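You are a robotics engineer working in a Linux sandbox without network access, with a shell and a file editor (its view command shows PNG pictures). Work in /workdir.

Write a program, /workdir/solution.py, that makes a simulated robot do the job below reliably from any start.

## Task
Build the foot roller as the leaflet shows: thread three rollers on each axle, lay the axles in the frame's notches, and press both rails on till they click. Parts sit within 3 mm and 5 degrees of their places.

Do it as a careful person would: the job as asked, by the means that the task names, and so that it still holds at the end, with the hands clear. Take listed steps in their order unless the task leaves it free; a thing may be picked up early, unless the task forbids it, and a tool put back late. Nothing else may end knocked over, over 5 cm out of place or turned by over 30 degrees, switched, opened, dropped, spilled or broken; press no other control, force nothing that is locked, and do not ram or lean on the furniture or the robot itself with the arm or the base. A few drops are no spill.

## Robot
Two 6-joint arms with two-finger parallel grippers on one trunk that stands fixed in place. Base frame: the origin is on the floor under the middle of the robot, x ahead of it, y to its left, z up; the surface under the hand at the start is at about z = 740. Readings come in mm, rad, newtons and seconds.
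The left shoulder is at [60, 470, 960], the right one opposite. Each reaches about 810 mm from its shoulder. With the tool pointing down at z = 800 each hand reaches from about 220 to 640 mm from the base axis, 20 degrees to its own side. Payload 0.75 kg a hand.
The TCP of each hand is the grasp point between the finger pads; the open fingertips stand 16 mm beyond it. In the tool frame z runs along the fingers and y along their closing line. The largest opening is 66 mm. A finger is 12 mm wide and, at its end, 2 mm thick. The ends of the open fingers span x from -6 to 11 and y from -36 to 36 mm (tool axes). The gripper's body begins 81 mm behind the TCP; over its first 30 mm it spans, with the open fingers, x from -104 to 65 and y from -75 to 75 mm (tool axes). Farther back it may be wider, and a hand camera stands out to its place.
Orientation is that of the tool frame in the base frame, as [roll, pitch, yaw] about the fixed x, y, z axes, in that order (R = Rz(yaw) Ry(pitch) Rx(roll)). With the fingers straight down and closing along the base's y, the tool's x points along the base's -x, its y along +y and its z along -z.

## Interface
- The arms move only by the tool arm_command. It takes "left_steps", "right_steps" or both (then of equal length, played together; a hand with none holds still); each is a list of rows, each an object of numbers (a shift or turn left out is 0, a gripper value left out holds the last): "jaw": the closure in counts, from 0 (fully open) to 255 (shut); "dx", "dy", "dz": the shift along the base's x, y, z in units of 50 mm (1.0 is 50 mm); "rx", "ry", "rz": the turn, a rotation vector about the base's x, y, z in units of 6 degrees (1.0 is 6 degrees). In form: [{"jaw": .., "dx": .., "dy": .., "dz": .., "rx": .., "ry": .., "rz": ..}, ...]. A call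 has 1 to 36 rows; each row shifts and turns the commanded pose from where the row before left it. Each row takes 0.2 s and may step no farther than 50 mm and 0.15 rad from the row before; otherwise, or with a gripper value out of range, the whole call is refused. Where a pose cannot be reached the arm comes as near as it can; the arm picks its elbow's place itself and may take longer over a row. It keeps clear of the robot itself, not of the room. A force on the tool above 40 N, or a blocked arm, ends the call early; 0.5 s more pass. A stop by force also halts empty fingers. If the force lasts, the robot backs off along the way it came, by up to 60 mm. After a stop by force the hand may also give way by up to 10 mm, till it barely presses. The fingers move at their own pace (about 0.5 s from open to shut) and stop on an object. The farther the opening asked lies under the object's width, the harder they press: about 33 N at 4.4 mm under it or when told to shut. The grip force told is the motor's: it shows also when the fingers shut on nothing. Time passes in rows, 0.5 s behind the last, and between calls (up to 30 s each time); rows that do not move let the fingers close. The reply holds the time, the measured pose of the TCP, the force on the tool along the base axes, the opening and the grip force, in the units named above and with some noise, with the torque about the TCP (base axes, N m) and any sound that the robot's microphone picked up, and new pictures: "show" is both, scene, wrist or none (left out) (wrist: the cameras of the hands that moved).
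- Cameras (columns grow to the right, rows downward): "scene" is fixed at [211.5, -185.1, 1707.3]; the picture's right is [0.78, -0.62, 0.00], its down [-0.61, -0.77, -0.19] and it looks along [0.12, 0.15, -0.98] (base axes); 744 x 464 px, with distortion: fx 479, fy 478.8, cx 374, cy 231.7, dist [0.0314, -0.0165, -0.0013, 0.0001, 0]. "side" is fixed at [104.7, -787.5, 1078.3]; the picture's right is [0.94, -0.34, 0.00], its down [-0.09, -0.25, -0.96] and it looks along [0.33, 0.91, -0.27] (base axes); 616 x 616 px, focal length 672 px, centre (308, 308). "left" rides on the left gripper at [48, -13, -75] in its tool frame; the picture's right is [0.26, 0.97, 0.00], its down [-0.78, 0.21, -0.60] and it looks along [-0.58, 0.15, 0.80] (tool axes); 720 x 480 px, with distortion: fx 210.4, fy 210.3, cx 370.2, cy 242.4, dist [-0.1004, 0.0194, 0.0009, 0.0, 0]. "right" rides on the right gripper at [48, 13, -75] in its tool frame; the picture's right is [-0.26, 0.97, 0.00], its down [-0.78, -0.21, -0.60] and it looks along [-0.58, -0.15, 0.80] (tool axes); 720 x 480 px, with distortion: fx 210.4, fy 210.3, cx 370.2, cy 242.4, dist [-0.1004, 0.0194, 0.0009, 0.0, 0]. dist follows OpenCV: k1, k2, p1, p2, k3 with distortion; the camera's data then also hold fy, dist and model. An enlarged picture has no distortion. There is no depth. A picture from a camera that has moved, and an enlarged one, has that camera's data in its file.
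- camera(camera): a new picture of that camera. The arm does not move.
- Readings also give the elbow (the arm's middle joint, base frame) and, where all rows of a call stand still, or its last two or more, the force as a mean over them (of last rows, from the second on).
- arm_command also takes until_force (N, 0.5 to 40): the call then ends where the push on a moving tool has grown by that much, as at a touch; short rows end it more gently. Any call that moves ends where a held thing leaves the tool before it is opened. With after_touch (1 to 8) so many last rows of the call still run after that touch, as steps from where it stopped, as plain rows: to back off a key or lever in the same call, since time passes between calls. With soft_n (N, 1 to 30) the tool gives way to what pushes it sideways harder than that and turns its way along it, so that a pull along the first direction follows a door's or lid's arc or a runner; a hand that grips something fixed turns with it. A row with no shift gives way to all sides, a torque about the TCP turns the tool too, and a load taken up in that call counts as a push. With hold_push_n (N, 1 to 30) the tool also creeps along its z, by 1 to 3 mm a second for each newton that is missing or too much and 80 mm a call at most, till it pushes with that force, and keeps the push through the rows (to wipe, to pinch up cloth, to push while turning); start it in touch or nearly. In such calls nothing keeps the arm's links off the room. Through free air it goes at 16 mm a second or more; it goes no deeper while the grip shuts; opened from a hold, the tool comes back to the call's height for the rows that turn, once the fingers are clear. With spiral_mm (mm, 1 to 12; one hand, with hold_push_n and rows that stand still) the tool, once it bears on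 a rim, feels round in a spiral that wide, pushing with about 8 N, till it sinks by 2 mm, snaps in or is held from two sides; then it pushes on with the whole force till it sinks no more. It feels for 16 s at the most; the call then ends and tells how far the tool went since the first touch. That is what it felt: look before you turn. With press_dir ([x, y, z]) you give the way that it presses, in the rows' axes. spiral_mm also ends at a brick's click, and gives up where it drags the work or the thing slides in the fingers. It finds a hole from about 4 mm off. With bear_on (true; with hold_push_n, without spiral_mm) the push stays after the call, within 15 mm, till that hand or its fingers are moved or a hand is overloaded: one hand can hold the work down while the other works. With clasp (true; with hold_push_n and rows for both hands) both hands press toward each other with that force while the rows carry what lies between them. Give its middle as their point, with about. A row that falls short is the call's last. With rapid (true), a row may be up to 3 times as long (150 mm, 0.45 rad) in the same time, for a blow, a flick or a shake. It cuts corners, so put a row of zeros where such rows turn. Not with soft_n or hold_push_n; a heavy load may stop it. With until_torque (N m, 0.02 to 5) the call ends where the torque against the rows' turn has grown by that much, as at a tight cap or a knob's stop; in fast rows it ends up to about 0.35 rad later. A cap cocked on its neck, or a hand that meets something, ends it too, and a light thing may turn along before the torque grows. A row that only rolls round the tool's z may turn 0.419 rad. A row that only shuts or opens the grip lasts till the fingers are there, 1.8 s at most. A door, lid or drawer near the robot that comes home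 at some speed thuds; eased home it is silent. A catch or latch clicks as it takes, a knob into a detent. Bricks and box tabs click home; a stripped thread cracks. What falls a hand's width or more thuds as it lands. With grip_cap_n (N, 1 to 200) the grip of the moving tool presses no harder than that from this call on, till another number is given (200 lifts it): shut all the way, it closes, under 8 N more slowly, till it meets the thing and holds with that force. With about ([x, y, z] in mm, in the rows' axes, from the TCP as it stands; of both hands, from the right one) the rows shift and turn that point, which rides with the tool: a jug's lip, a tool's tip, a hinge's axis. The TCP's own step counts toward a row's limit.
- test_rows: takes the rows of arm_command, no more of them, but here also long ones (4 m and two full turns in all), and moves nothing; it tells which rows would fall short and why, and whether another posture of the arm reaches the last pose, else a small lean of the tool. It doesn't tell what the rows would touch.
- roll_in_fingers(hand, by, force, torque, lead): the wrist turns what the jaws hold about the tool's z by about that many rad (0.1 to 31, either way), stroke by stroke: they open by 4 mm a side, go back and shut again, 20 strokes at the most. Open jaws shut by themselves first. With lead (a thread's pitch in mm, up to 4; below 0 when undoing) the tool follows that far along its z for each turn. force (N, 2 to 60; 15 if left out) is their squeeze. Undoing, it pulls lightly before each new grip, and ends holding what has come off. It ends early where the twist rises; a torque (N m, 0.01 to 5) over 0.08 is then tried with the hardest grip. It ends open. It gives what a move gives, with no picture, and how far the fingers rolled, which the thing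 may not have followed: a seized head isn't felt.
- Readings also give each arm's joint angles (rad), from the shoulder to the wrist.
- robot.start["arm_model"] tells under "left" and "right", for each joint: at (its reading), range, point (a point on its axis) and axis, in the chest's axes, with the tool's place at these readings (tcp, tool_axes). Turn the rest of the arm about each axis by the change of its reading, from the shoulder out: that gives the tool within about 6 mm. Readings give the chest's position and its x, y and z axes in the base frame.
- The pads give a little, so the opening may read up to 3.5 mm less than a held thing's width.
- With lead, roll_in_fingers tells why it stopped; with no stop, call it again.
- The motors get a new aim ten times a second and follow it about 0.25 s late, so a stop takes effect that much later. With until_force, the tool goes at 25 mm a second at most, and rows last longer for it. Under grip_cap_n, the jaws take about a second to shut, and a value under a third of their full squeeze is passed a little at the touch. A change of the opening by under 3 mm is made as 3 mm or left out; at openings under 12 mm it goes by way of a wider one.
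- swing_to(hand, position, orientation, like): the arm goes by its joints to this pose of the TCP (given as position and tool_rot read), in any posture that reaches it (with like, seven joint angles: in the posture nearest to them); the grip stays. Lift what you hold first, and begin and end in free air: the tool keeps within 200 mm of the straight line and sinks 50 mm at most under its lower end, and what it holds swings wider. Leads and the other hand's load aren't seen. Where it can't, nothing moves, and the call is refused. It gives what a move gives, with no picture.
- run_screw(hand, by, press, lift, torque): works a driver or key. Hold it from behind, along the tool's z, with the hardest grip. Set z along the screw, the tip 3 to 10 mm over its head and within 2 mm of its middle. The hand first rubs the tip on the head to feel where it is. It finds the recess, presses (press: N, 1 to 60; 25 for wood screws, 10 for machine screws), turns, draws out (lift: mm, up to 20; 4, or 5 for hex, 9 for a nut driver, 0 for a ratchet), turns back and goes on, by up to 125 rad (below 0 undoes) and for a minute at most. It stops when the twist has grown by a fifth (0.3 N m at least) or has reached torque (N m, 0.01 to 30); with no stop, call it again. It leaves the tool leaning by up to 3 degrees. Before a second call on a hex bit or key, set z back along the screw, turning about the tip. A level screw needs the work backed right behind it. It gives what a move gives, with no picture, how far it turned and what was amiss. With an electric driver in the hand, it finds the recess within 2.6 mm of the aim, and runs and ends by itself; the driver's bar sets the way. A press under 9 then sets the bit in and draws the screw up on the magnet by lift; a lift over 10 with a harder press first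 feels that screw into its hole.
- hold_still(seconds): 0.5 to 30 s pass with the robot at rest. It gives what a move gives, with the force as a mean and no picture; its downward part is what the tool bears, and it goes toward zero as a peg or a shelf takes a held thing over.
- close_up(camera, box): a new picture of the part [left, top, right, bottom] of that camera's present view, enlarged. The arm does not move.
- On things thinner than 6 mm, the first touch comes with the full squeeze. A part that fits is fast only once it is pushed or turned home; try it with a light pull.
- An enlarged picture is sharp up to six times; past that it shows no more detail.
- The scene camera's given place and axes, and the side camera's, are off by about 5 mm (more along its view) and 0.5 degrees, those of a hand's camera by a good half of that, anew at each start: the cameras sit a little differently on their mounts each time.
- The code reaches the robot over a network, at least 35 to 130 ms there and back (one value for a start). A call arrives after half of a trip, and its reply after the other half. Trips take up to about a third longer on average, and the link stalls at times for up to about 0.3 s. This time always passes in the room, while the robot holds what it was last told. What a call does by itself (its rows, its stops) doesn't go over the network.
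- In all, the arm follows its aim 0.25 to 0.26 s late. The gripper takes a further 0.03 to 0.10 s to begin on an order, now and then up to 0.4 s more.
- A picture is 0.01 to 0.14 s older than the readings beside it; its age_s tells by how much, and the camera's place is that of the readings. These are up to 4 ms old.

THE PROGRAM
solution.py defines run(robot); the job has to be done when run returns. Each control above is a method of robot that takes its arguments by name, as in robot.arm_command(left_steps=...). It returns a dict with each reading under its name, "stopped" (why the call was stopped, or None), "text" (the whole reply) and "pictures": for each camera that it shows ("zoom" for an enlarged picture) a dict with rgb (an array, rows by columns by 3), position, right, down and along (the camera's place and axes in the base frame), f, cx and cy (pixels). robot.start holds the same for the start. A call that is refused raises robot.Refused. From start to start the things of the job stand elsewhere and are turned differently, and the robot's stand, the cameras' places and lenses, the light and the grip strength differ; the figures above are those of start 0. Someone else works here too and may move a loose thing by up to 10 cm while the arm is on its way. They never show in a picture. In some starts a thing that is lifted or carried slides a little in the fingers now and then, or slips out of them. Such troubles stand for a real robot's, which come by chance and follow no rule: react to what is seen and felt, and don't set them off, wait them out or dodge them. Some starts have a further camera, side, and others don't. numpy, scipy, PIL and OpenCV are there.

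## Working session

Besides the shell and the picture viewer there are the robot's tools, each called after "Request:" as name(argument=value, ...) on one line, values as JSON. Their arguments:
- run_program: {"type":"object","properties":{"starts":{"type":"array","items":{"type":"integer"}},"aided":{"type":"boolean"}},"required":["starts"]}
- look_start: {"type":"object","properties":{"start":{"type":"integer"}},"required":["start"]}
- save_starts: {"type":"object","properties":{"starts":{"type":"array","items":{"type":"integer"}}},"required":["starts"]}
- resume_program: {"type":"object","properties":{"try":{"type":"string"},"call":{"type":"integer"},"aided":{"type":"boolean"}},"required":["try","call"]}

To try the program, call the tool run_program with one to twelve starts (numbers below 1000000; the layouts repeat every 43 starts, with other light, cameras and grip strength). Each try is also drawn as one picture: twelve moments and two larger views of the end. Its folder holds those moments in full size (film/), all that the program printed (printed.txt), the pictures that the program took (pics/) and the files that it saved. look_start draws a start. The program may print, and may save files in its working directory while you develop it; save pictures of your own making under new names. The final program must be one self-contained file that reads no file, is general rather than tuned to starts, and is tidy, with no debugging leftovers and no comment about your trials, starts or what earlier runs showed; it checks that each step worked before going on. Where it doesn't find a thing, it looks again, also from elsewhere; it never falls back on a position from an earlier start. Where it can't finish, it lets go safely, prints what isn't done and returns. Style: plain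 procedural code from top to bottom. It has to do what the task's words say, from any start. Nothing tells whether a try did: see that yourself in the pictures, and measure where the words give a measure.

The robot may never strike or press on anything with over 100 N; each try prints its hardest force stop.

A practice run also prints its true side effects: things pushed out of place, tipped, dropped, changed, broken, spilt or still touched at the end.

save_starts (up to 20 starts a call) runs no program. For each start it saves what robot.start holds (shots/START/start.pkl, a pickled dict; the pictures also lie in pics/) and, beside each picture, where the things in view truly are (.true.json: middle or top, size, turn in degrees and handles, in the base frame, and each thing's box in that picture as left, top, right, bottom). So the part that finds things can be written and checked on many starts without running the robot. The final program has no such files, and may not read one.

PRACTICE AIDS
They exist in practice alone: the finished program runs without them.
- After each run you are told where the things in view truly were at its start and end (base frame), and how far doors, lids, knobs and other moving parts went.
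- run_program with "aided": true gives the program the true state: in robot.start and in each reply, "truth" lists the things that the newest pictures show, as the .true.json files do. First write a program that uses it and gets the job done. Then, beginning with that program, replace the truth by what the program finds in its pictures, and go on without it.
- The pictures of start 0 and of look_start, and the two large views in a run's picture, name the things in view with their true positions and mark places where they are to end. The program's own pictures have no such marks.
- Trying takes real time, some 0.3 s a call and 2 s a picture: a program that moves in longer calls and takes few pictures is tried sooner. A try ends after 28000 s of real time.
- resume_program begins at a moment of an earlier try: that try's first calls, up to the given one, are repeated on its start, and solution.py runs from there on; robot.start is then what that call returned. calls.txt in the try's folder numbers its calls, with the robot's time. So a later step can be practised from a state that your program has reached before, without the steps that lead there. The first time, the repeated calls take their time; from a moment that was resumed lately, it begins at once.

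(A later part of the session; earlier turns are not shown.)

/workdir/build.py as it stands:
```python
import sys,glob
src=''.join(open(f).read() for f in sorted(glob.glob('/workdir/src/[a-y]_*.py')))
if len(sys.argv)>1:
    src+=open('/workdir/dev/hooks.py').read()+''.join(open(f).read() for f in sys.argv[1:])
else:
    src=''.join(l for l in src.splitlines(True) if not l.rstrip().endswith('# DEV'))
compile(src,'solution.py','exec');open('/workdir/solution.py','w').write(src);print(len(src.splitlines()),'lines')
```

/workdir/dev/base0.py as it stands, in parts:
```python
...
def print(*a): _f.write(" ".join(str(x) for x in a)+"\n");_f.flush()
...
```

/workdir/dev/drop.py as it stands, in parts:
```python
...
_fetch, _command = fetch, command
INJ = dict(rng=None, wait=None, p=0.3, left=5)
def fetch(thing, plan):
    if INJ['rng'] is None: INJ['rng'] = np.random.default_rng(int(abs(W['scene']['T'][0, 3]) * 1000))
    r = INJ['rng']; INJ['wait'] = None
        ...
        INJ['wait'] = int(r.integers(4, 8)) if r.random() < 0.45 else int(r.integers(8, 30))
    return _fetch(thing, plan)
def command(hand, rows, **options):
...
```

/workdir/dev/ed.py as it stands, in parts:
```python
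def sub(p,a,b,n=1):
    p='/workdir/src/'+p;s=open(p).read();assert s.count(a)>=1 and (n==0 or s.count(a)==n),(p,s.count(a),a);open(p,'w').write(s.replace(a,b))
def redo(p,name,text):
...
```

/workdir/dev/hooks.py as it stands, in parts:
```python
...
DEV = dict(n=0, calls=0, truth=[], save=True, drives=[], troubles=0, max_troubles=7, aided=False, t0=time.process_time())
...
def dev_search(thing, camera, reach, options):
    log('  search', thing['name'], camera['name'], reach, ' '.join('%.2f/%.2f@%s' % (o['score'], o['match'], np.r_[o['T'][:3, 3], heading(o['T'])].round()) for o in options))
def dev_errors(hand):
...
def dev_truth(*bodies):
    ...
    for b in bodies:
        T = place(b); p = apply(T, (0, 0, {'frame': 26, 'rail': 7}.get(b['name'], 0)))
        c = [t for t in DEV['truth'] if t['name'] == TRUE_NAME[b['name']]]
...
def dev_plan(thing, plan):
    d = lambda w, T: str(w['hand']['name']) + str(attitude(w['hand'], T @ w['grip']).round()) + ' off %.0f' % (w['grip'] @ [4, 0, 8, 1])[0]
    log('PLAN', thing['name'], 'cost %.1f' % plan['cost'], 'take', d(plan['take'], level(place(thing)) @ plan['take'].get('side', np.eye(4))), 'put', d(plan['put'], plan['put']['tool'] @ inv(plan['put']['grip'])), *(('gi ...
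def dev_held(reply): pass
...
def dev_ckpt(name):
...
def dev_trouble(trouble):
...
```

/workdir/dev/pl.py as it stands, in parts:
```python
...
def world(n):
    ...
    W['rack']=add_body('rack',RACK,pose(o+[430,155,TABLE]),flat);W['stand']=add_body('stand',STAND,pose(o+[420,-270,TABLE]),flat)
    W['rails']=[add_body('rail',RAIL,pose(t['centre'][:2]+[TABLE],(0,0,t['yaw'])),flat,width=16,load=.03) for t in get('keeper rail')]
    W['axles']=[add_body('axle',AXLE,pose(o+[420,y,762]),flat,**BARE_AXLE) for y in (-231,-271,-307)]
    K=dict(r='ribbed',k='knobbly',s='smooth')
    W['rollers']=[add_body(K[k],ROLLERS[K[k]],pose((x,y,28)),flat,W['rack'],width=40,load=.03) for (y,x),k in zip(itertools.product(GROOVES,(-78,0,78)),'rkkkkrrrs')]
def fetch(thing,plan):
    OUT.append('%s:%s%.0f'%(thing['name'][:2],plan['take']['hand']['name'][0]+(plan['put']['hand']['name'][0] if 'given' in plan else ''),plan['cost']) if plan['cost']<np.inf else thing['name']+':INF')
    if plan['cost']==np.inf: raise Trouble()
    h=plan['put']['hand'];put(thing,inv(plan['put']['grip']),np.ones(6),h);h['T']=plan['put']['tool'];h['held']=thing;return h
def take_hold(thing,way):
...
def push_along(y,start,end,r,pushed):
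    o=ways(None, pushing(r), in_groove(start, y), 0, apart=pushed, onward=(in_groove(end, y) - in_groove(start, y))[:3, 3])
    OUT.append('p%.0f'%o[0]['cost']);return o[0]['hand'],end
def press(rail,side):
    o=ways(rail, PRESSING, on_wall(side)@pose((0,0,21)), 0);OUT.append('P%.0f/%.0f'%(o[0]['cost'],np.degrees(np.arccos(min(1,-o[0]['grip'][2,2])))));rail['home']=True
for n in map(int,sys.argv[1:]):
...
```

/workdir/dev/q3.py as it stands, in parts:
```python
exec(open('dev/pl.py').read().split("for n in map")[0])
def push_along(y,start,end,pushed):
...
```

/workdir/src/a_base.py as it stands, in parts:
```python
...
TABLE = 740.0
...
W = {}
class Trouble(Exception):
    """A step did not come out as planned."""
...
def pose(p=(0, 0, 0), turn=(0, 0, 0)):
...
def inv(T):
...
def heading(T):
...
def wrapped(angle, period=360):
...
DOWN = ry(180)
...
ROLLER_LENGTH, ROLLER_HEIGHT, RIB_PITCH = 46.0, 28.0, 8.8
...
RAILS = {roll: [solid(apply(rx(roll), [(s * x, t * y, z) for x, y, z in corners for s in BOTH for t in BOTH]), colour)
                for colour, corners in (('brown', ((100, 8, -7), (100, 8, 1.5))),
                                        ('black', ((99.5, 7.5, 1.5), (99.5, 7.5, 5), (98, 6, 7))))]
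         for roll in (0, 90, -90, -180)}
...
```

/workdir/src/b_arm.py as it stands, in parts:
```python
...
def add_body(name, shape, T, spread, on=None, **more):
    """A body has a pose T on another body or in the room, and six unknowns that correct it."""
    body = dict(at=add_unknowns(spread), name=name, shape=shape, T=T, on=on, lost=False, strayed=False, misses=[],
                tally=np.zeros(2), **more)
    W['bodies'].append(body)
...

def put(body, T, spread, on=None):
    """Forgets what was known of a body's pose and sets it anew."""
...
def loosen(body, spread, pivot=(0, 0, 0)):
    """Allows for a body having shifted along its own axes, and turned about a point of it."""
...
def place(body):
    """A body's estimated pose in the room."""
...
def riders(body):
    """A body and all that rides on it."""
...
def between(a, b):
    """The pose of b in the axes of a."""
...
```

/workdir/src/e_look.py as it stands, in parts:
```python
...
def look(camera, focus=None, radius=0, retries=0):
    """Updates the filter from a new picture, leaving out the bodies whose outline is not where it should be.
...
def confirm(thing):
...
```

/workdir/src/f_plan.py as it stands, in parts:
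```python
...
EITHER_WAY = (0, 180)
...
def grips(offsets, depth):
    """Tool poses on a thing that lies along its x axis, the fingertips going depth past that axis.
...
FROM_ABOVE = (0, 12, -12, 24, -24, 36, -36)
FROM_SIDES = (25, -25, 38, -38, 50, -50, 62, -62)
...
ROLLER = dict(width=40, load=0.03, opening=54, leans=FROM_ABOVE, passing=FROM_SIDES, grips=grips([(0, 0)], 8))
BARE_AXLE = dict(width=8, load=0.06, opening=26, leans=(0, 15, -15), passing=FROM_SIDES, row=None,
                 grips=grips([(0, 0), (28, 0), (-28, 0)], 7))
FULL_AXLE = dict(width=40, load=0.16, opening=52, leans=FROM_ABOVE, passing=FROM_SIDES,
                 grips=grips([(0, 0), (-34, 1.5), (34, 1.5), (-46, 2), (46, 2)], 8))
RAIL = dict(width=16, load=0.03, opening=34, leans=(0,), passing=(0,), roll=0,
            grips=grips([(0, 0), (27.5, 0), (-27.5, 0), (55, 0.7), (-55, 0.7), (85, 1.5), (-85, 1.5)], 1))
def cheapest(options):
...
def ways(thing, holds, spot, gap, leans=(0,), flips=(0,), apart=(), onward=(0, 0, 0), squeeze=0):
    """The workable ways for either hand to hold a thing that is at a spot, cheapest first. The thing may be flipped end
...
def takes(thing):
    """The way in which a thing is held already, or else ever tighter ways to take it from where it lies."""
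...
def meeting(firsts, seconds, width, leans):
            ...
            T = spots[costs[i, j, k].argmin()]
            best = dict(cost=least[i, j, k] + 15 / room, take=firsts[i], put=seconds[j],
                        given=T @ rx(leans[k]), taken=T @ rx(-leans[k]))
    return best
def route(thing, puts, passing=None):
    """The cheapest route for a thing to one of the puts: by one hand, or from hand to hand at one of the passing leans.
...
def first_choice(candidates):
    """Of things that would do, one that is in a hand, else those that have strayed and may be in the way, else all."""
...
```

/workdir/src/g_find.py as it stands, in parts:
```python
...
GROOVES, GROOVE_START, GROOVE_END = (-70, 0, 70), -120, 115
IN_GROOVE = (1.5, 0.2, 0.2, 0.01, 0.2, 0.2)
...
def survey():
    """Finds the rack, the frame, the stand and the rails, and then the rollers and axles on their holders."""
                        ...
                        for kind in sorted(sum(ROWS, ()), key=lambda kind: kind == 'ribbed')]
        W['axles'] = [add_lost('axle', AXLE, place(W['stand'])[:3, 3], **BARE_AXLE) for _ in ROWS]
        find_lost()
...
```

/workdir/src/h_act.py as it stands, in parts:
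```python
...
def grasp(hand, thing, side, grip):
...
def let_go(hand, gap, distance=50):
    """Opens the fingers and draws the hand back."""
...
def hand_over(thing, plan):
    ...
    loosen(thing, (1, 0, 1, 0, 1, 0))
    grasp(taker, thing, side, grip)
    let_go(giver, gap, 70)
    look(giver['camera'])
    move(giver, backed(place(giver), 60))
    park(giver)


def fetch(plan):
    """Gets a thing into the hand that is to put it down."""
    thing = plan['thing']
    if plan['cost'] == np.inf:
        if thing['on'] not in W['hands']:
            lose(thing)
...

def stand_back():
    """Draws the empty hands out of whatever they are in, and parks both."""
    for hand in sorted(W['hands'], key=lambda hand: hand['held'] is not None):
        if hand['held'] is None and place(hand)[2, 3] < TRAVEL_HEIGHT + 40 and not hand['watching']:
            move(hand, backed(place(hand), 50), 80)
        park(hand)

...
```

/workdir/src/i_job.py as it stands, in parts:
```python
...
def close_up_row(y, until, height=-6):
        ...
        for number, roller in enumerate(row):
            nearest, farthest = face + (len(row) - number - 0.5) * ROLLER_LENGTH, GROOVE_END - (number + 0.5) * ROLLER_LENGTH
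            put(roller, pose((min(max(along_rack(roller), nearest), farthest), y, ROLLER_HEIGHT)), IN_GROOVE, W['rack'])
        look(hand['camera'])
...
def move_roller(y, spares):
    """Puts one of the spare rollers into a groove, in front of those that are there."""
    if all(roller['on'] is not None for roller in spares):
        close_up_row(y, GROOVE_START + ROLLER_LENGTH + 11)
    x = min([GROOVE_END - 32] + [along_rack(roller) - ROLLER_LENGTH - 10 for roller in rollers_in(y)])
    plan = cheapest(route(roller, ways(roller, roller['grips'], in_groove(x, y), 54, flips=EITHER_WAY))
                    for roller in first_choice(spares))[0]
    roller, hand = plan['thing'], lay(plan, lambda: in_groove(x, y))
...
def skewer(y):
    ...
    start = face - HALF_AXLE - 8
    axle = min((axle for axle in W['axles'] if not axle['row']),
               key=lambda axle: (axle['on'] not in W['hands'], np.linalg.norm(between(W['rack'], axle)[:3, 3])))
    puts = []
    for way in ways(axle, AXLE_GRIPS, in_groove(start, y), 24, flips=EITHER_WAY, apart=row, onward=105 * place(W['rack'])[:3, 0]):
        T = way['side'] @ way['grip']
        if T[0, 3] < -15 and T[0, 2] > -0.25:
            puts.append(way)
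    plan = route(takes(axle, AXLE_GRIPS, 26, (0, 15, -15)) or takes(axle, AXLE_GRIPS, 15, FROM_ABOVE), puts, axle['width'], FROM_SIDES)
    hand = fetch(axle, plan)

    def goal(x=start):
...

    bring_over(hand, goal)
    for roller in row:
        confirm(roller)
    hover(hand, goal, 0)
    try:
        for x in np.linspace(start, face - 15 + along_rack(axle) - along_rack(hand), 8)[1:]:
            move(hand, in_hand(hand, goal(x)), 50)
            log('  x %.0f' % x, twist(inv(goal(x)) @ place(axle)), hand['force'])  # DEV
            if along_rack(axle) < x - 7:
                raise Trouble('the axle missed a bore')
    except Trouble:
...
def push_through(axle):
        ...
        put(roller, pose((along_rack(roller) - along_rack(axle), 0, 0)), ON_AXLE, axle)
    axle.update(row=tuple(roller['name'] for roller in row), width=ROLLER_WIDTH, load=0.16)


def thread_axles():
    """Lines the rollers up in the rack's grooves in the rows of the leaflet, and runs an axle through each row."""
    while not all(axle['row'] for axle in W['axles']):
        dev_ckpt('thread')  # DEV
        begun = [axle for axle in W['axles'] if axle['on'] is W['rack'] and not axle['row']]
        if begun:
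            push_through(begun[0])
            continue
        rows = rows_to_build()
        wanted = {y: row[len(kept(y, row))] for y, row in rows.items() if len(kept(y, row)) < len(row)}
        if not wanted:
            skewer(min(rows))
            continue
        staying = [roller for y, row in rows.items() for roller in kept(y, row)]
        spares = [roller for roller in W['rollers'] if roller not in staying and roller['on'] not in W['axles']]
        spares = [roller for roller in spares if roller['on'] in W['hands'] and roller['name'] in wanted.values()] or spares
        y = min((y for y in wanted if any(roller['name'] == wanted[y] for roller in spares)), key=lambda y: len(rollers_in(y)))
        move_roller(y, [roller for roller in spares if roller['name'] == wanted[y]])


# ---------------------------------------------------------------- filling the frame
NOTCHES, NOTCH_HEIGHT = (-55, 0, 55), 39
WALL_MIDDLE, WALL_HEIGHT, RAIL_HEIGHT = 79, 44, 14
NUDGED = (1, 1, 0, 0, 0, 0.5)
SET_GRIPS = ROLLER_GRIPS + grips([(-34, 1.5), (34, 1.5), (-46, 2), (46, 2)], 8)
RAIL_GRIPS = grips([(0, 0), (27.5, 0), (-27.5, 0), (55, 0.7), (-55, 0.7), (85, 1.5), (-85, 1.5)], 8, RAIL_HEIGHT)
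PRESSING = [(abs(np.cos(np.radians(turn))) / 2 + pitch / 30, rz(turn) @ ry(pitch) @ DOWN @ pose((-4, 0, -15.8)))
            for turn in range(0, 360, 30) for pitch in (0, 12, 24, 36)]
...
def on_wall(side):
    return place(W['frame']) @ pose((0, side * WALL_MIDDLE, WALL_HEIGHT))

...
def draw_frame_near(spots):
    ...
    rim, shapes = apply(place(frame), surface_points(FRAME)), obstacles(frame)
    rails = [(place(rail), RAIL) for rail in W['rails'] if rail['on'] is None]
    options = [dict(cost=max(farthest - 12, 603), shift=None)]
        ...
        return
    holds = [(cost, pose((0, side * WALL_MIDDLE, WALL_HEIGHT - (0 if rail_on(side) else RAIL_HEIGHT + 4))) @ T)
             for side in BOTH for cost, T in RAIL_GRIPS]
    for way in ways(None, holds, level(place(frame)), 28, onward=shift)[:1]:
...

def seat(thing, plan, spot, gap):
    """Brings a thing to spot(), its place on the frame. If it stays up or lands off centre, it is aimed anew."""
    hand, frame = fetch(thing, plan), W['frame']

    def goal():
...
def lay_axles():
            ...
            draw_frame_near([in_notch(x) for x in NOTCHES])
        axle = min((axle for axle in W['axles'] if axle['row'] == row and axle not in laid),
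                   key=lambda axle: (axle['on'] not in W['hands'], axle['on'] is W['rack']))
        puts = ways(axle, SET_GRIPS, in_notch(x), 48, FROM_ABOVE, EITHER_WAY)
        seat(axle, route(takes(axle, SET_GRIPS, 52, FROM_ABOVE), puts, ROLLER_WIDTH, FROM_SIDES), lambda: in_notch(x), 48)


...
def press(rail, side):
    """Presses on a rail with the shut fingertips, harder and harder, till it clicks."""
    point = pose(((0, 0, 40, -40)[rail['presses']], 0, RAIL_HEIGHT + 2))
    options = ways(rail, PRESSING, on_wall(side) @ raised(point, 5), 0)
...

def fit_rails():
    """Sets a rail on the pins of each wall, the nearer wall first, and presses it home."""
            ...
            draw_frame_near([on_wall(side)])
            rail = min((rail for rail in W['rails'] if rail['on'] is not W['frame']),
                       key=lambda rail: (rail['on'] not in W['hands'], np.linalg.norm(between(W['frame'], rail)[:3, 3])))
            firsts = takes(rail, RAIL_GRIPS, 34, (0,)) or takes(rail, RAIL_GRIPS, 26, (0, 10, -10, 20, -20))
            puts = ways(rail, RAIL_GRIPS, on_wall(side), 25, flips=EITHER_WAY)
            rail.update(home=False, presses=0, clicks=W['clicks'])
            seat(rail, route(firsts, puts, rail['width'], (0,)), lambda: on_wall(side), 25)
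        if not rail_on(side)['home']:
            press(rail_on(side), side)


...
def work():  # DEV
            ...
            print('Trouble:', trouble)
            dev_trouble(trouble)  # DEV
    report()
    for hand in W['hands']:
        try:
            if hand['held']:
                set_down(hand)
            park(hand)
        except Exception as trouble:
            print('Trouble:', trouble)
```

```bash
cd /workdir && cat > /tmp/e2.py <<'EOF'
exec(open('/workdir/dev/ed.py').read())
J='i_job.py'
sub(J,"""    if all(roller['on'] is not None for roller in spares):
        close_up_row(y, GROOVE_START + ROLLER_LENGTH + 11)
""","""    close_up_row(y, GROOVE_START + ROLLER_LENGTH + 11)
""")
sub(J,"""flips=EITHER_WAY))
                    for roller in first_choice(spares))[0]""","""flips=EITHER_WAY)) for roller in spares)[0]""")
sub(J,"""    axle = min((axle for axle in W['axles'] if not axle['row']),
               key=lambda axle: (axle['on'] not in W['hands'], np.linalg.norm(between(W['rack'], axle)[:3, 3])))
    puts = []
    for way in ways(axle, AXLE_GRIPS, in_groove(start, y), 24, flips=EITHER_WAY, apart=row, onward=105 * place(W['rack'])[:3, 0]):
""","""    axle, puts = nearest([axle for axle in W['axles'] if not axle['row']], W['rack']), []
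    for way in ways(axle, axle['grips'], in_groove(start, y), 24, flips=EITHER_WAY, apart=row, onward=105 * place(W['rack'])[:3, 0]):
""")
sub(J,"""    plan = route(takes(axle, AXLE_GRIPS, 26, (0, 15, -15)) or takes(axle, AXLE_GRIPS, 15, FROM_ABOVE), puts, axle['width'], FROM_SIDES)
    hand = fetch(axle, plan)
""","""    plan = route(axle, puts)
    hand = fetch(plan)
""")
sub(J,"""    axle.update(row=tuple(roller['name'] for roller in row), width=ROLLER_WIDTH, load=0.16)
""","""    axle.update(FULL_AXLE, row=tuple(roller['name'] for roller in row), strayed=False)


def roller_offsets(axle):
    return np.array([between(axle, roller)[0, 3] for roller in W['rollers'] if roller['on'] is axle])


def has_slid(axle):
    \"\"\"Whether an axle stands out too unevenly from its rollers, or they are too far apart, to go into the frame.\"\"\"
    offsets = roller_offsets(axle)
    return len(offsets) > 0 and max(abs(offsets.mean()), np.ptp(offsets) / 2 - ROLLER_LENGTH) > 3 + axle['rethreaded']


def rethread(axle):
    \"\"\"Takes an axle that has slid back to the rack, its longer end at the open side, and pushes it through anew.\"\"\"
    offsets = roller_offsets(axle)
    x, flips = GROOVE_END - 32 - np.abs(offsets).max(), (0 if offsets.mean() > 0 else 180,)
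    y = min(GROOVES, key=lambda y: any(lies_in(other, y) for other in W['axles'] if other is not axle))
    hand = lay(route(axle, ways(axle, axle['grips'], in_groove(x, y), 52, flips=flips)), lambda: in_groove(x, y))
    for body in riders(axle):
        put(body, pose((along_rack(body), y, ROLLER_HEIGHT)), IN_GROOVE, W['rack'])
    axle.update(BARE_AXLE, rethreaded=axle['rethreaded'] + 1)
    let_go(hand, 52)
    close_up_row(y, GROOVE_END - len(offsets) * ROLLER_LENGTH, 11)
    stand_back()
    loosen(axle, (6, 0, 0, 0, 0, 0))
    look(W['scene'], place(axle)[:3, 3], 100, retries=4)
    dev_truth(axle, *rollers_in(y))  # DEV
    push_through(axle)
""")
redo(J,'thread_axles','''
def thread_axles():
    """Lines the rollers up in the rack's grooves in the rows of the leaflet, and runs an axle through each row."""
    while not all(axle['row'] for axle in W['axles']):
        dev_ckpt('thread')  # DEV
        begun = [axle for axle in W['axles'] if axle['on'] is W['rack'] and not axle['row']]
        rows = {} if begun else rows_to_build()
        wanted = {y: row[len(kept(y, row))] for y, row in rows.items() if len(kept(y, row)) < len(row)}
        if begun:
            push_through(begun[0])
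        elif wanted:
            staying = [roller for y, row in rows.items() for roller in kept(y, row)]
            spares = first_choice([roller for roller in W['rollers'] if roller['name'] in wanted.values()
                                   and roller not in staying and roller['on'] not in W['axles']])
            y = min((y for y in wanted if any(roller['name'] == wanted[y] for roller in spares)), key=lambda y: len(rollers_in(y)))
            move_roller(y, [roller for roller in spares if roller['name'] == wanted[y]])
        else:
            skewer(min(rows))
        W['setbacks'] = 0
''')
sub(J,"""SET_GRIPS = ROLLER_GRIPS + grips([(-34, 1.5), (34, 1.5), (-46, 2), (46, 2)], 8)
RAIL_GRIPS = grips([(0, 0), (27.5, 0), (-27.5, 0), (55, 0.7), (-55, 0.7), (85, 1.5), (-85, 1.5)], 8, RAIL_HEIGHT)
""","")
sub(J,"WALL_MIDDLE, WALL_HEIGHT, RAIL_HEIGHT = 79, 44, 14","WALL_MIDDLE, WALL_HEIGHT, HALF_RAIL = 79, 44, 7")
sub(J,"pose((0, side * WALL_MIDDLE, WALL_HEIGHT))","pose((0, side * WALL_MIDDLE, WALL_HEIGHT + HALF_RAIL))")
sub(J,"[(place(rail), RAIL) for","[(place(rail), rail['shape']) for")
sub(J,"""WALL_HEIGHT - (0 if rail_on(side) else RAIL_HEIGHT + 4))) @ T)
             for side in BOTH for cost, T in RAIL_GRIPS]""","""WALL_HEIGHT + (HALF_RAIL if rail_on(side) else -11))) @ T)
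             for side in BOTH for cost, T in RAIL['grips']]""")
sub(J,"""def seat(thing, plan, spot, gap):""","""def seat(plan, spot, gap):""")
sub(J,"""    hand, frame = fetch(thing, plan), W['frame']
""","""    thing, hand, frame = plan['thing'], fetch(plan), W['frame']
""")
sub(J,"""    bring_over(hand, goal)
    confirm(frame)
    hover(hand, goal, 30)
    confirm(frame)
""","""    bring_over(hand, goal)
    confirm(frame)
    for axle in W['axles']:
        if axle['on'] is frame and not any(map(rail_on, BOTH)):
            confirm(axle)
    hover(hand, goal, 30)
    confirm(frame)
    if has_slid(thing):
        raise Trouble('the axle has slid in its rollers')
""")
sub(J,"""        axle = min((axle for axle in W['axles'] if axle['row'] == row and axle not in laid),
                   key=lambda axle: (axle['on'] not in W['hands'], axle['on'] is W['rack']))
        puts = ways(axle, SET_GRIPS, in_notch(x), 48, FROM_ABOVE, EITHER_WAY)
        seat(axle, route(takes(axle, SET_GRIPS, 52, FROM_ABOVE), puts, ROLLER_WIDTH, FROM_SIDES), lambda: in_notch(x), 48)
""","""        axle = nearest([axle for axle in W['axles'] if axle['row'] == row and axle not in laid], W['frame'])
        while has_slid(axle):
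            rethread(axle)
        seat(route(axle, ways(axle, axle['grips'], in_notch(x), 48, FROM_ABOVE, EITHER_WAY)), lambda: in_notch(x), 48)
        W['setbacks'] = 0
""")
sub(J,"0, RAIL_HEIGHT + 2))","0, HALF_RAIL + 2))")
sub(J,"""def fit_rails():""",'''def turn_up(rail, puts):
    """Rights a rail that lies on its side or its back, by a quarter turn with each pass from hand to hand."""
    holds = [dict(cost=cost + 10, hand=hand, grip=grip) for hand in W['hands'] for cost, grip in rail['grips']]
    while rail['roll']:
        fetch(route(rail, cheapest(puts + holds), (-45 if rail['roll'] > 0 else 45,)))


def fit_rails():''')
sub(J,"""            rail = min((rail for rail in W['rails'] if rail['on'] is not W['frame']),
                       key=lambda rail: (rail['on'] not in W['hands'], np.linalg.norm(between(W['frame'], rail)[:3, 3])))
            firsts = takes(rail, RAIL_GRIPS, 34, (0,)) or takes(rail, RAIL_GRIPS, 26, (0, 10, -10, 20, -20))
            puts = ways(rail, RAIL_GRIPS, on_wall(side), 25, flips=EITHER_WAY)
            rail.update(home=False, presses=0, clicks=W['clicks'])
            seat(rail, route(firsts, puts, rail['width'], (0,)), lambda: on_wall(side), 25)
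        if not rail_on(side)['home']:
            press(rail_on(side), side)
""","""            rail = nearest([rail for rail in W['rails'] if rail['on'] is not W['frame']], W['frame'])
            puts = ways(rail, rail['grips'], on_wall(side), 25, flips=EITHER_WAY)
            turn_up(rail, puts)
            rail.update(home=False, presses=0, clicks=W['clicks'])
            seat(route(rail, puts), lambda: on_wall(side), 25)
        if not rail_on(side)['home']:
            press(rail_on(side), side)
            W['setbacks'] = 0
""")
sub(J,"""            stand_back()
            survey()
""","""            stand_back()
            survey()
            if W['setbacks'] > 2:
                empty_hands()
                survey()
""")
sub(J,"""            dev_trouble(trouble)  # DEV
    report()
    for hand in W['hands']:
        try:
            if hand['held']:
                set_down(hand)
            park(hand)
        except Exception as trouble:
            print('Trouble:', trouble)
""","""            W['setbacks'] += 1
            dev_trouble(trouble)  # DEV
    report()
    for _ in range(3):
        try:
            stand_back()
            empty_hands()
            return
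        except Exception as trouble:
            print('Trouble:', trouble)
            W['setbacks'] += 6
""")
F='f_plan.py'
open('/workdir/src/'+F,'a').write('''

def nearest(candidates, body):
    """Of the first choice, the thing nearest to a body; after setbacks, any."""
    return min(first_choice(candidates),
               key=lambda thing: np.linalg.norm(between(body, thing)[:3, 3]) + 1000 * W['dice'].random() * (W['setbacks'] > 3))
''')
sub(F,"""take=firsts[i], put=seconds[j],
                        given""","""take=firsts[i], put=seconds[j], roll=2 * leans[k],
                        given""")
H='h_act.py'
sub(H,"""    grasp(taker, thing, side, grip)
""","""    grasp(taker, thing, side, grip)
    if 'roll' in thing:
        roll = wrapped(thing['roll'] + plan['roll'])
        thing.update(roll=roll, shape=RAILS[roll])
""")
open('/workdir/src/'+H,'a').write('''

def empty_hands():
    for hand in W['hands']:
        if hand['held']:
            set_down(hand['held'])
            stand_back()
''')
sub('b_arm.py',"strayed=False, misses=[],\n                tally","strayed=False, misses=[],\n                tally")
sub('g_find.py',"place(W['stand'])[:3, 3], **BARE_AXLE)","place(W['stand'])[:3, 3], rethreaded=0, **BARE_AXLE)")
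sub(J,"""            nearest, farthest = face""","""            least, most = face""")
sub(J,"min(max(along_rack(roller), nearest), farthest)","min(max(along_rack(roller), least), most)")
EOF
python3 /tmp/e2.py && grep -n "nearest" src/*.py | cut -c1-140; cat dev/lib.py; cat dev/sv.py
```

```text
src/c_see.py:41:    nearest, kinds = np.full(len(points), np.inf), np.zeros(len(points), int)
src/c_see.py:51:                hit = (enter < leave) & (enter < nearest[i])
src/c_see.py:52:                nearest[i[hit]], kinds[i[hit]] = enter[hit], part['kind']
src/c_see.py:53:    return nearest, kinds
src/f_plan.py:160:def nearest(candidates, body):
src/f_plan.py:161:    """Of the first choice, the thing nearest to a body; after setbacks, any."""
src/i_job.py:61:    """Pushes the rollers of a groove together towards its closed end, till the nearest one's face is at until."""
src/i_job.py:116:    axle, puts = nearest([axle for axle in W['axles'] if not axle['row']], W['rack']), []
src/i_job.py:337:        axle = nearest([axle for axle in W['axles'] if axle['row'] == row and axle not in laid], W['frame'])
src/i_job.py:402:            rail = nearest([rail for rail in W['rails'] if rail['on'] is not W['frame']], W['frame'])
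import sys,glob,pickle,json,time,types
for f in sorted(glob.glob('/workdir/src/[a-y]_*.py')): exec(compile(open(f).read(),f,'exec'))
np.set_printoptions(precision=2,suppress=True,linewidth=170)
def load(f):
    c=json.load(open(f[:-4]+'.json'));c={k:np.array(v) if isinstance(v,list) else v for k,v in c.items()}
    c['rgb']=cv2.imread(f)[...,::-1].copy();return c
def fake(s):
    return types.SimpleNamespace(start=pickle.load(open(f'/workdir/shots/{s}/start.pkl','rb')))
def truth(s):
    return list({(t['name'],tuple(t['centre'])):t for f in glob.glob(f'/workdir/shots/{s}/pics/*.true.json') for t in json.load(open(f))['things']}.values())
def views(run):
    L=pickle.load(open(run+'/log.pkl','rb'));files={}
    for f in sorted(glob.glob(run+'/pics/*.png')):
        if '/000_' not in f:files.setdefault(f.split('_')[-1][:-4],[]).append(f)
    for n,tag,r,pics,cmd in L:
        for k in pics: yield n,tag,k,r,files[k].pop(0)
def overlay(c,s=2):
    o,m,e,z=W['last'];im=cv2.resize(cv2.convertScaleAbs(c['rgb'][...,::-1],alpha=1.3),None,fx=s,fy=s,interpolation=cv2.INTER_CUBIC)
    for u,h in zip(o['pixels'],m):cv2.circle(im,tuple(int(v) for v in ((u+.5)*s-.5)*16),20,(0,255,0) if h else (0,0,255),-1,cv2.LINE_AA,4)
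    return im
def ck(path):
    w,_,_=pickle.load(open(path,'rb'));W.clear();W.update(w)
def log(*a): print(*a)
def show(w): return '%s %.1f %s off %.0f elbow %.2f'%(w['hand']['name'],w['cost'],attitude(w['hand'],w['spot']@w['grip']).round(),(w['grip']@[4,0,8,1])[0],joints_for(w['hand'],w['spot']@w['grip'])[2]-w['hand']['crank'])
exec(open('dev/lib.py').read())
def dev_after(*a): pass
def dev_search(thing,camera,reach,options):
    if VERB: print('   ',thing['name'],reach,' '.join('%.2f/%.2f'%(o['score'],o['match']) for o in options))
    if options: LAST[id(thing)]=max((o['score']+o['match'],o['score'],o['match']) for o in options)
LAST={}
class Fake:
    def __init__(s,n,pic=None,zooms=()):
        s.start=fake(n).start; s.pic=pic or s.start['pictures']['scene']
    def camera(s,camera): return dict(pictures={'scene':s.pic})
    def close_up(s,camera,box):
        p=s.pic;H,Wd=p['rgb'].shape[:2];k=Wd/(box[2]-box[0]);f=p['f']*k;cx=(p['cx']-box[0])*k;cy=(p['cy']-box[1])*k
        u,v=np.meshgrid(np.arange(Wd)+.5,np.arange(H)+.5);m=project(p,np.dstack([(u-cx)/f,(v-cy)/f,u*0+1])).astype(np.float32)
        return dict(pictures={'zoom':dict(rgb=cv2.remap(p['rgb'],m,None,cv2.INTER_CUBIC),f=f,cx=cx,cy=cy)})
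def find(thing):
    last = place(thing)[:3, 3]
    areas = [(last, 165)] * (thing['name'] in ('axle', *ROLLERS)) + [WORK_AREA]
    return any(search(thing, W['scene'], *area) for area in areas)
def find_lost():
    for t in W['bodies']:
        if t['lost'] and not t.get('tried'): t['tried']=1; find(t)
NAME={'frame': 'roller frame', 'rail': 'keeper rail', 'axle': 'roller axle', 'ribbed': 'ribbed roller', 'knobbly': 'knobbly roller', 'smooth': 'smooth roller'}
def report(n):
    T=truth(n);sm=[t for t in T if t['name']=='smooth roller'][0]['centre'];out=[]
    T+=[dict(name='rack',centre=[sm[0]-78,sm[1]-70,740],yaw=0),dict(name='stand',centre=[sm[0]-88,sm[1]-495,740],yaw=0)]
    off=None
    for b in W['bodies']:
        if b['name'] not in NAME and b['name'] not in('rack','stand'): continue
        if b['lost']: out.append(b['name'][:4]+':LOST');continue
        P=place(b);t=min((t for t in T if t['name']==NAME.get(b['name'],b['name'])),key=lambda t:np.linalg.norm(t['centre']-P[:3,3]))
        e=(P[:3,3]-t['centre'])[:2]
        if off is None: off=e
        dy=wrapped(heading(P)-t['yaw']-(90 if b['name'] in('axle',*ROLLERS) else 0),180)
        out.append('%s:%.0f%s(%.0f/%.0f)'%(b['name'][:4],np.linalg.norm(e-off),'@%.0f'%dy if abs(dy)>2.5 else '',*(100*np.array(LAST[id(b)][1:]))))
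    print(n,' '.join(out))
if __name__=='__main__':
    VERB='-v' in sys.argv
    for a in [a for a in sys.argv[1:] if a!='-v']:
        if ':' in a:
            n,f=a.split(':');r=Fake(int(n),load(f))
        else: n=a;r=Fake(int(n))
        set_up(r)
        if ':' in a:
            for h in W['hands']: h['q']=joints_for(h,pose(h['shoulder']+(215,60*h['sense'],-10))@DOWN)
            set_arms()
        t=time.time();survey();report(int(n));print('%.1fs'%(time.time()-t))
```

```bash
cd /workdir && sed -i 's/\bnearest\b/first/g' src/c_see.py && python3 - <<'EOF'
import re
def rep(p,a,b):
    s=open(p).read();assert a in s,(p,a);open(p,'w').write(s.replace(a,b))
rep('dev/hooks.py',"np.r_[o['T'][:3, 3], heading(o['T'])].round())","np.r_[o['lie']['T'][:3, 3], heading(o['lie']['T']), o['lie'].get('roll', 0)].round())")
rep('dev/hooks.py',"{'frame': 26, 'rail': 7}","{'frame': 26}")
rep('dev/hooks.py',"plan['put']['tool'] @ inv(plan['put']['grip']))","plan['put'].get('tool', DOWN) @ inv(plan['put']['grip']))")
rep('dev/drop.py',"def fetch(thing, plan):\n","def fetch(plan):\n    thing = plan['thing']\n")
rep('dev/drop.py',"_fetch(thing, plan)","_fetch(plan)")
rep('dev/pl.py',"add_body('rail',RAIL,pose(t['centre'][:2]+[TABLE],(0,0,t['yaw'])),flat,width=16,load=.03)","add_body('rail',RAILS[0],pose(t['centre'][:2]+[TABLE+7],(0,0,t['yaw'])),flat,**dict(RAIL,roll=ROLL))")
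rep('dev/pl.py',"flat,**BARE_AXLE)","flat,rethreaded=0,**BARE_AXLE)")
rep('dev/pl.py',"W['rack'],width=40,load=.03)","W['rack'],**ROLLER)")
rep('dev/pl.py',"def fetch(thing,plan):\n","def fetch(plan):\n    thing=plan['thing']\n    if 'roll' in thing and 'roll' in plan: thing['roll']=wrapped(thing['roll']+plan['roll'])\n    for h in W['hands']: h['held']=None\n")
rep('dev/pl.py',"h['T']=plan['put']['tool'];h['held']=thing;","h['T']=plan['put'].get('tool',DOWN);h['held']=thing;h['grip']=plan['put']['grip'];")
rep('dev/pl.py',"ways(None, pushing(r),","ways(None, r,")
rep('dev/pl.py',"pose((0,0,21))","pose((0,0,14))")
rep('dev/pl.py',"OUT=[]\n","OUT=[];import os;ROLL=int(os.environ.get('ROLL',0))\n")
rep('dev/sv.py',"max((o['score']+o['match'],o['score'],o['match'])","max((o['score'],o['score'],o['match'])")
EOF
(python3 dev/pl.py 0 3 4 5 23 & ROLL=90 python3 dev/pl.py 7 9 12 ; ROLL=-180 python3 dev/pl.py 19 22; wait) 2>&1 | tail -20
```

```text
0 ri:l2 kn:l1 sm:l2 ri:l2 kn:l2 ax:rl7 ax:rl7 ax:rl7 | ax:l5 ax:l3 ax:l3 | ra:r2 P1/0 ra:r4 P2/12 27s
7 ri:l1 kn:l1 sm:l1 ri:l1 kn:l2 ax:rl7 ax:rl7 ax:rl7 | DRAG[-7 13](635,0.9) ax:l4 ax:l3 ax:l2 | ra:rl7 ra:l1 P1/0 DRAG[-92 -25](675,1.0) ra:lr7 ra:r1 P2/12 31s
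3 ri:l2 kn:l2 sm:l2 ri:l2 kn:l2 ax:r3 ax:rl7 ax:rl7 | ax:lr8 ax:r3 ax:l3 | ra:r5 P1/0 ra:r2 P1/0 28s
9 ri:l1 kn:l1 sm:l2 ri:l1 kn:l1 ax:rl7 ax:rl7 ax:rl7 | DRAG[-28  28](684,1.1) ax:l3 ax:l2 ax:l2 | ra:rl7 ra:l1 P1/0 DRAG[-35   0](669,1.0) ra:rl9 ra:l3 P3/24 30s
4 ri:l1 kn:l1 sm:l1 ri:l1 kn:l1 ax:rl7 ax:rl7 ax:rl7 | ax:l3 ax:l3 ax:l2 | ra:l2 P1/12 DRAG[-68  18](685,1.1) ra:l4 P3/24 22s
12 ri:l1 kn:l1 sm:l2 ri:l1 kn:l1 ax:rl7 ax:rl7 ax:rl7 | DRAG[-32  32](675,1.1) ax:l2 ax:l2 ax:l2 | ra:rl7 ra:l1 P1/0 DRAG[-65   0](669,1.0) ra:lr10 ra:r4 P2/24 24s
5 ri:l1 kn:l1 sm:l1 ri:l1 kn:l1 ax:rl7 ax:rl7 ax:rl7 | ax:l3 ax:l3 ax:l2 | ra:r6 P1/12 DRAG[-43  25](689,1.1) ra:l6 P3/24 19s
19 ri:l2 kn:l2 sm:l2 ri:l2 kn:l2 ax:r3 ax:rl7 ax:rl7 | ax:lr8 ax:r3 ax:l3 | ra:lr7 ra:rl6 ra:l2 P1/0 ra:lr9 ra:rl9 ra:l4 P1/0 33s
23 ri:l2 kn:l1 sm:l2 ri:l2 kn:l2 ax:rl7 ax:rl7 ax:rl7 | ax:l7 ax:l5 ax:l4 | ra:r2 P2/12 ra:r2 P1/0 29s
22 ri:l1 kn:l1 sm:l1 ri:l1 kn:l1 ax:rl7 ax:rl7 ax:rl7 | ax:l4 ax:l3 ax:l2 | ra:rl7 ra:lr6 ra:r1 P2/12 DRAG[-56  32](707,1.1) ra:lr10 ra:rl13 ra:l4 P3/24 30s
```

```bash
cd /workdir && python3 build.py dev/drop.py
```

```text
1888 lines
```

Request:
run_program(starts=[43,46,49,60], aided=true)

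```text
start 43: the program ran to its end; ended at 1249 s after 917 calls; force stops 0; side effects: none; picture: runs/032_start43/film.png
truly, at the start (base frame, mm): roller frame middle [440.0, -75.0, 766.0], turned -93.0 degrees; roller axle middle [420.0, -231.0, 762.0], turned -90.0 degrees; ribbed roller middle [352.0, 225.0, 768.0], turned -90.0 degrees; knobbly roller middle [352.0, 155.0, 768.0], turned -90.0 degrees; ribbed roller middle [430.0, 225.0, 768.0], turned -90.0 degrees; roller axle middle [420.0, -270.0, 762.0], turned -90.0 degrees; knobbly roller middle [430.0, 155.0, 768.0], turned -90.0 degrees; smooth roller middle [508.0, 225.0, 768.0], turned -90.0 degrees; knobbly roller middle [430.0, 85.0, 768.0], turned -90.0 degrees; roller axle middle [420.0, -307.0, 762.0], turned -90.0 degrees; ribbed roller middle [508.0, 155.0, 768.0], turned -90.0 degrees; knobbly roller middle [508.0, 85.0, 768.0], turned -90.0 degrees; ribbed roller middle [352.0, 85.0, 768.0], turned -90.0 degrees; keeper rail middle [236.0, -214.0, 747.0], turned -84.0 degrees; keeper rail middle [303.0, -134.0, 747.0], turned 85.0 degrees; scrap tray middle [440.0, 380.0, 755.0], turned -88.0 degrees
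truly, at the end (base frame, mm): roller frame middle [440.0, -74.0, 766.0], turned -93.0 degrees; roller axle middle [437.0, -129.0, 779.0], turned 87.0 degrees; ribbed roller middle [391.0, -126.0, 778.0], turned -93.0 degrees; knobbly roller middle [395.0, -71.0, 778.0], turned -93.0 degrees; ribbed roller middle [489.0, -21.0, 778.0], turned -93.0 degrees; roller axle middle [443.0, -19.0, 779.0], turned -93.0 degrees; knobbly roller middle [437.0, -129.0, 778.0], turned -93.0 degrees; smooth roller middle [440.0, -74.0, 778.0], turned 87.0 degrees; knobbly roller middle [443.0, -19.0, 778.0], turned -93.0 degrees; roller axle middle [440.0, -74.0, 779.0], turned 87.0 degrees; ribbed roller middle [485.0, -132.0, 778.0], turned -93.0 degrees; knobbly roller middle [486.0, -77.0, 778.0], turned -93.0 degrees; ribbed roller middle [396.0, -16.0, 778.0], turned -93.0 degrees; keeper rail middle [519.0, -79.0, 792.0], turned 87.0 degrees; keeper rail middle [361.0, -70.0, 792.0], turned 87.0 degrees; star knob middle [335.0, -495.0, 750.0], turned 90.0 degrees
Trouble: still held
Trouble: the ribbed slipped out of the fingers
Trouble: the smooth slipped out of the fingers
Trouble: the axle slipped out of the fingers
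Trouble: the axle slipped out of the fingers
Trouble: the axle slipped out of the fingers
Trouble: something is in the way of the right hand
The foot roller is built.

start 46: the program ran to its end; ended at 787 s after 510 calls; force stops 3, the hardest at 44 N; side effects: none; picture: runs/032_start46/film.png
truly, at the start (base frame, mm): roller frame middle [398.0, -150.0, 766.0], turned -90.0 degrees; roller axle middle [370.0, -281.0, 762.0], turned -90.0 degrees; ribbed roller middle [302.0, 175.0, 768.0], turned -90.0 degrees; knobbly roller middle [302.0, 105.0, 768.0], turned -90.0 degrees; ribbed roller middle [380.0, 175.0, 768.0], turned -90.0 degrees; roller axle middle [370.0, -321.0, 762.0], turned -90.0 degrees; knobbly roller middle [380.0, 105.0, 768.0], turned -90.0 degrees; smooth roller middle [458.0, 175.0, 768.0], turned -90.0 degrees; knobbly roller middle [380.0, 35.0, 768.0], turned -90.0 degrees; roller axle middle [370.0, -357.0, 762.0], turned -90.0 degrees; ribbed roller middle [458.0, 105.0, 768.0], turned -90.0 degrees; knobbly roller middle [458.0, 35.0, 768.0], turned -90.0 degrees; ribbed roller middle [302.0, 35.0, 768.0], turned -90.0 degrees; keeper rail middle [251.0, -391.0, 747.0], turned 128.0 degrees; keeper rail middle [231.0, -173.0, 747.0], turned -108.0 degrees; leaflet middle [625.0, -129.0, 873.0], turned -91.0 degrees
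truly, at the end (base frame, mm): roller frame middle [398.0, -150.0, 766.0], turned -90.0 degrees; roller axle middle [425.0, 35.0, 767.0], turned 90.0 degrees; ribbed roller middle [380.0, 105.0, 768.0], turned -90.0 degrees; knobbly roller middle [426.0, 175.0, 768.0], turned -90.0 degrees; ribbed roller middle [472.0, 175.0, 768.0], turned -90.0 degrees; roller axle middle [426.0, 105.0, 767.0], turned -90.0 degrees; knobbly roller middle [426.0, 105.0, 768.0], turned -90.0 degrees; smooth roller middle [426.0, 35.0, 768.0], turned -90.0 degrees; knobbly roller middle [380.0, 35.0, 768.0], turned -90.0 degrees; roller axle middle [370.0, -357.0, 762.0], turned -90.0 degrees; ribbed roller middle [472.0, 105.0, 768.0], turned -90.0 degrees; knobbly roller middle [472.0, 35.0, 768.0], turned -90.0 degrees; ribbed roller middle [380.0, 175.0, 768.0], turned -90.0 degrees; keeper rail middle [251.0, -391.0, 747.0], turned 128.0 degrees; keeper rail middle [231.0, -173.0, 747.0], turned -108.0 degrees; leaflet middle [654.0, -115.0, 873.0], turned -90.0 degrees
Trouble: the ribbed slipped out of the fingers
Trouble: the axle slipped out of the fingers
Trouble: the axle is no longer where it was
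Trouble: something is in the way of the right hand
Trouble: something is in the way of the right hand
Trouble: stopped in row 6 (right hand): the force on the tool passed its limit at 44 N (the readings are from after the stop); the commanded pose is now the measured one
Trouble: the axle slipped out of the fingers
Trouble: the axle slipped out of the fingers
Trouble: stopped in row 2 (right hand): the force on the tool passed its limit at 40 N (the readings are from after the stop); the commanded pose is now the measured one
Trouble: the right hand did not get where it was sent
Trouble: the right hand did not get where it was sent
Trouble: stopped in row 2 (right hand): the force on the tool passed its limit at 40 N (the readings are from after the stop); the commanded pose is now the measured one
Trouble: the right hand did not get where it was sent
Trouble: the right hand did not get where it was sent
enough

start 49: the program ran to its end; ended at 1074 s after 763 calls; force stops 5, the hardest at 40 N; side effects: none; picture: runs/032_start49/film.png
truly, at the start (base frame, mm): roller frame middle [522.0, -45.0, 766.0], turned -91.0 degrees; roller axle middle [470.0, -181.0, 762.0], turned -90.0 degrees; ribbed roller middle [402.0, 275.0, 768.0], turned -90.0 degrees; knobbly roller middle [402.0, 205.0, 768.0], turned -90.0 degrees; ribbed roller middle [480.0, 275.0, 768.0], turned -90.0 degrees; roller axle middle [470.0, -221.0, 762.0], turned -90.0 degrees; knobbly roller middle [480.0, 205.0, 768.0], turned -90.0 degrees; smooth roller middle [558.0, 275.0, 768.0], turned -90.0 degrees; knobbly roller middle [480.0, 135.0, 768.0], turned -90.0 degrees; roller axle middle [470.0, -257.0, 762.0], turned -90.0 degrees; ribbed roller middle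 [558.0, 205.0, 768.0], turned -90.0 degrees; knobbly roller middle [558.0, 135.0, 768.0], turned -90.0 degrees; ribbed roller middle [402.0, 135.0, 768.0], turned -90.0 degrees; keeper rail middle [292.0, 14.0, 747.0], turned 94.0 degrees; keeper rail middle [380.0, -81.0, 747.0], turned -78.0 degrees; scrap tray middle [490.0, 430.0, 755.0], turned -88.0 degrees
truly, at the end (base frame, mm): roller frame middle [484.0, 4.0, 768.0], turned -94.0 degrees; roller axle middle [326.0, 409.0, 756.0], turned 82.0 degrees; ribbed roller middle [436.0, -48.0, 779.0], turned -94.0 degrees; knobbly roller middle [526.0, 275.0, 768.0], turned -90.0 degrees; ribbed roller middle [572.0, 275.0, 768.0], turned -90.0 degrees; roller axle middle [483.0, -51.0, 780.0], turned -94.0 degrees; knobbly roller middle [481.0, -51.0, 779.0], turned -94.0 degrees; smooth roller middle [558.0, 205.0, 768.0], turned 90.0 degrees; knobbly roller middle [289.0, 409.0, 762.0], turned -94.0 degrees; roller axle middle [526.0, 275.0, 767.0], turned 90.0 degrees; ribbed roller middle [527.0, -54.0, 779.0], turned -94.0 degrees; knobbly roller middle [500.0, 2.0, 759.0], turned -109.0 degrees; ribbed roller middle [480.0, 275.0, 768.0], turned -90.0 degrees; keeper rail middle [292.0, 14.0, 747.0], turned 94.0 degrees; keeper rail middle [380.0, -83.0, 747.0], turned -78.0 degrees; star knob middle [385.0, -445.0, 750.0], turned 90.0 degrees
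Trouble: the knobbly slipped out of the fingers
Trouble: the axle slipped out of the fingers
Trouble: the axle has slid in its rollers
Trouble: the left hand did not get where it was sent
Trouble: the axle slipped out of the fingers
Trouble: something is in the way of the left hand
Trouble: the axle slipped out of the fingers
Trouble: the axle slipped out of the fingers
Trouble: stopped in row 6 (left hand): the force on the tool passed its limit at 40 N (the readings are from after the stop); the commanded pose is now the measured one
Trouble: stopped in row 5 (left hand): the force on the tool passed its limit at 40 N (the readings are from after the stop); the commanded pose is now the measured one
Trouble: stopped in row 5 (left hand): the force on the tool passed its limit at 40 N (the readings are from after the stop); the commanded pose is now the measured one
Trouble: stopped in row 2 (left hand): the force on the tool passed its limit at 40 N (the readings are from after the stop); the commanded pose is now the measured one
Trouble: stopped in row 2 (left hand): the force on the tool passed its limit at 40 N (the readings are from after the stop); the commanded pose is now the measured one
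Trouble: the axle cannot be found
enough

start 60: the program ran to its end; ended at 1065 s after 773 calls; force stops 0; side effects: none; picture: runs/032_start60/film.png
truly, at the start (base frame, mm): roller frame middle [461.0, -96.0, 766.0], turned -91.0 degrees; roller axle middle [420.0, -231.0, 762.0], turned -90.0 degrees; ribbed roller middle [352.0, 225.0, 768.0], turned -90.0 degrees; knobbly roller middle [352.0, 155.0, 768.0], turned -90.0 degrees; ribbed roller middle [430.0, 225.0, 768.0], turned -90.0 degrees; roller axle middle [420.0, -271.0, 762.0], turned -90.0 degrees; knobbly roller middle [430.0, 155.0, 768.0], turned -90.0 degrees; smooth roller middle [508.0, 225.0, 768.0], turned -90.0 degrees; knobbly roller middle [430.0, 85.0, 768.0], turned -90.0 degrees; roller axle middle [420.0, -307.0, 762.0], turned -90.0 degrees; ribbed roller middle [508.0, 155.0, 768.0], turned -90.0 degrees; knobbly roller middle [508.0, 85.0, 768.0], turned -90.0 degrees; ribbed roller middle [352.0, 85.0, 768.0], turned -90.0 degrees; keeper rail middle [258.0, 136.0, 747.0], turned 107.0 degrees; keeper rail middle [276.0, -79.0, 747.0], turned -74.0 degrees; scrap tray middle [440.0, 380.0, 755.0], turned -88.0 degrees
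truly, at the end (base frame, mm): roller frame middle [461.0, -97.0, 766.0], turned -92.0 degrees; roller axle middle [461.0, -97.0, 779.0], turned 88.0 degrees; ribbed roller middle [507.0, -154.0, 778.0], turned 88.0 degrees; knobbly roller middle [464.0, -42.0, 778.0], turned -92.0 degrees; ribbed roller middle [510.0, -43.0, 778.0], turned -92.0 degrees; roller axle middle [461.0, -153.0, 779.0], turned -92.0 degrees; knobbly roller middle [460.0, -153.0, 778.0], turned 88.0 degrees; smooth roller middle [463.0, -97.0, 778.0], turned 88.0 degrees; knobbly roller middle [415.0, -95.0, 778.0], turned -92.0 degrees; roller axle middle [463.0, -42.0, 779.0], turned -92.0 degrees; ribbed roller middle [414.0, -151.0, 778.0], turned 88.0 degrees; knobbly roller middle [509.0, -98.0, 778.0], turned -92.0 degrees; ribbed roller middle [418.0, -41.0, 778.0], turned -92.0 degrees; keeper rail middle [540.0, -100.0, 792.0], turned 88.0 degrees; keeper rail middle [383.0, -95.0, 792.0], turned -92.0 degrees; star knob middle [335.0, -495.0, 750.0], turned 90.0 degrees
Trouble: the axle slipped out of the fingers
Trouble: the axle slipped out of the fingers
Trouble: the rail slipped out of the fingers
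The foot roller is built.
```

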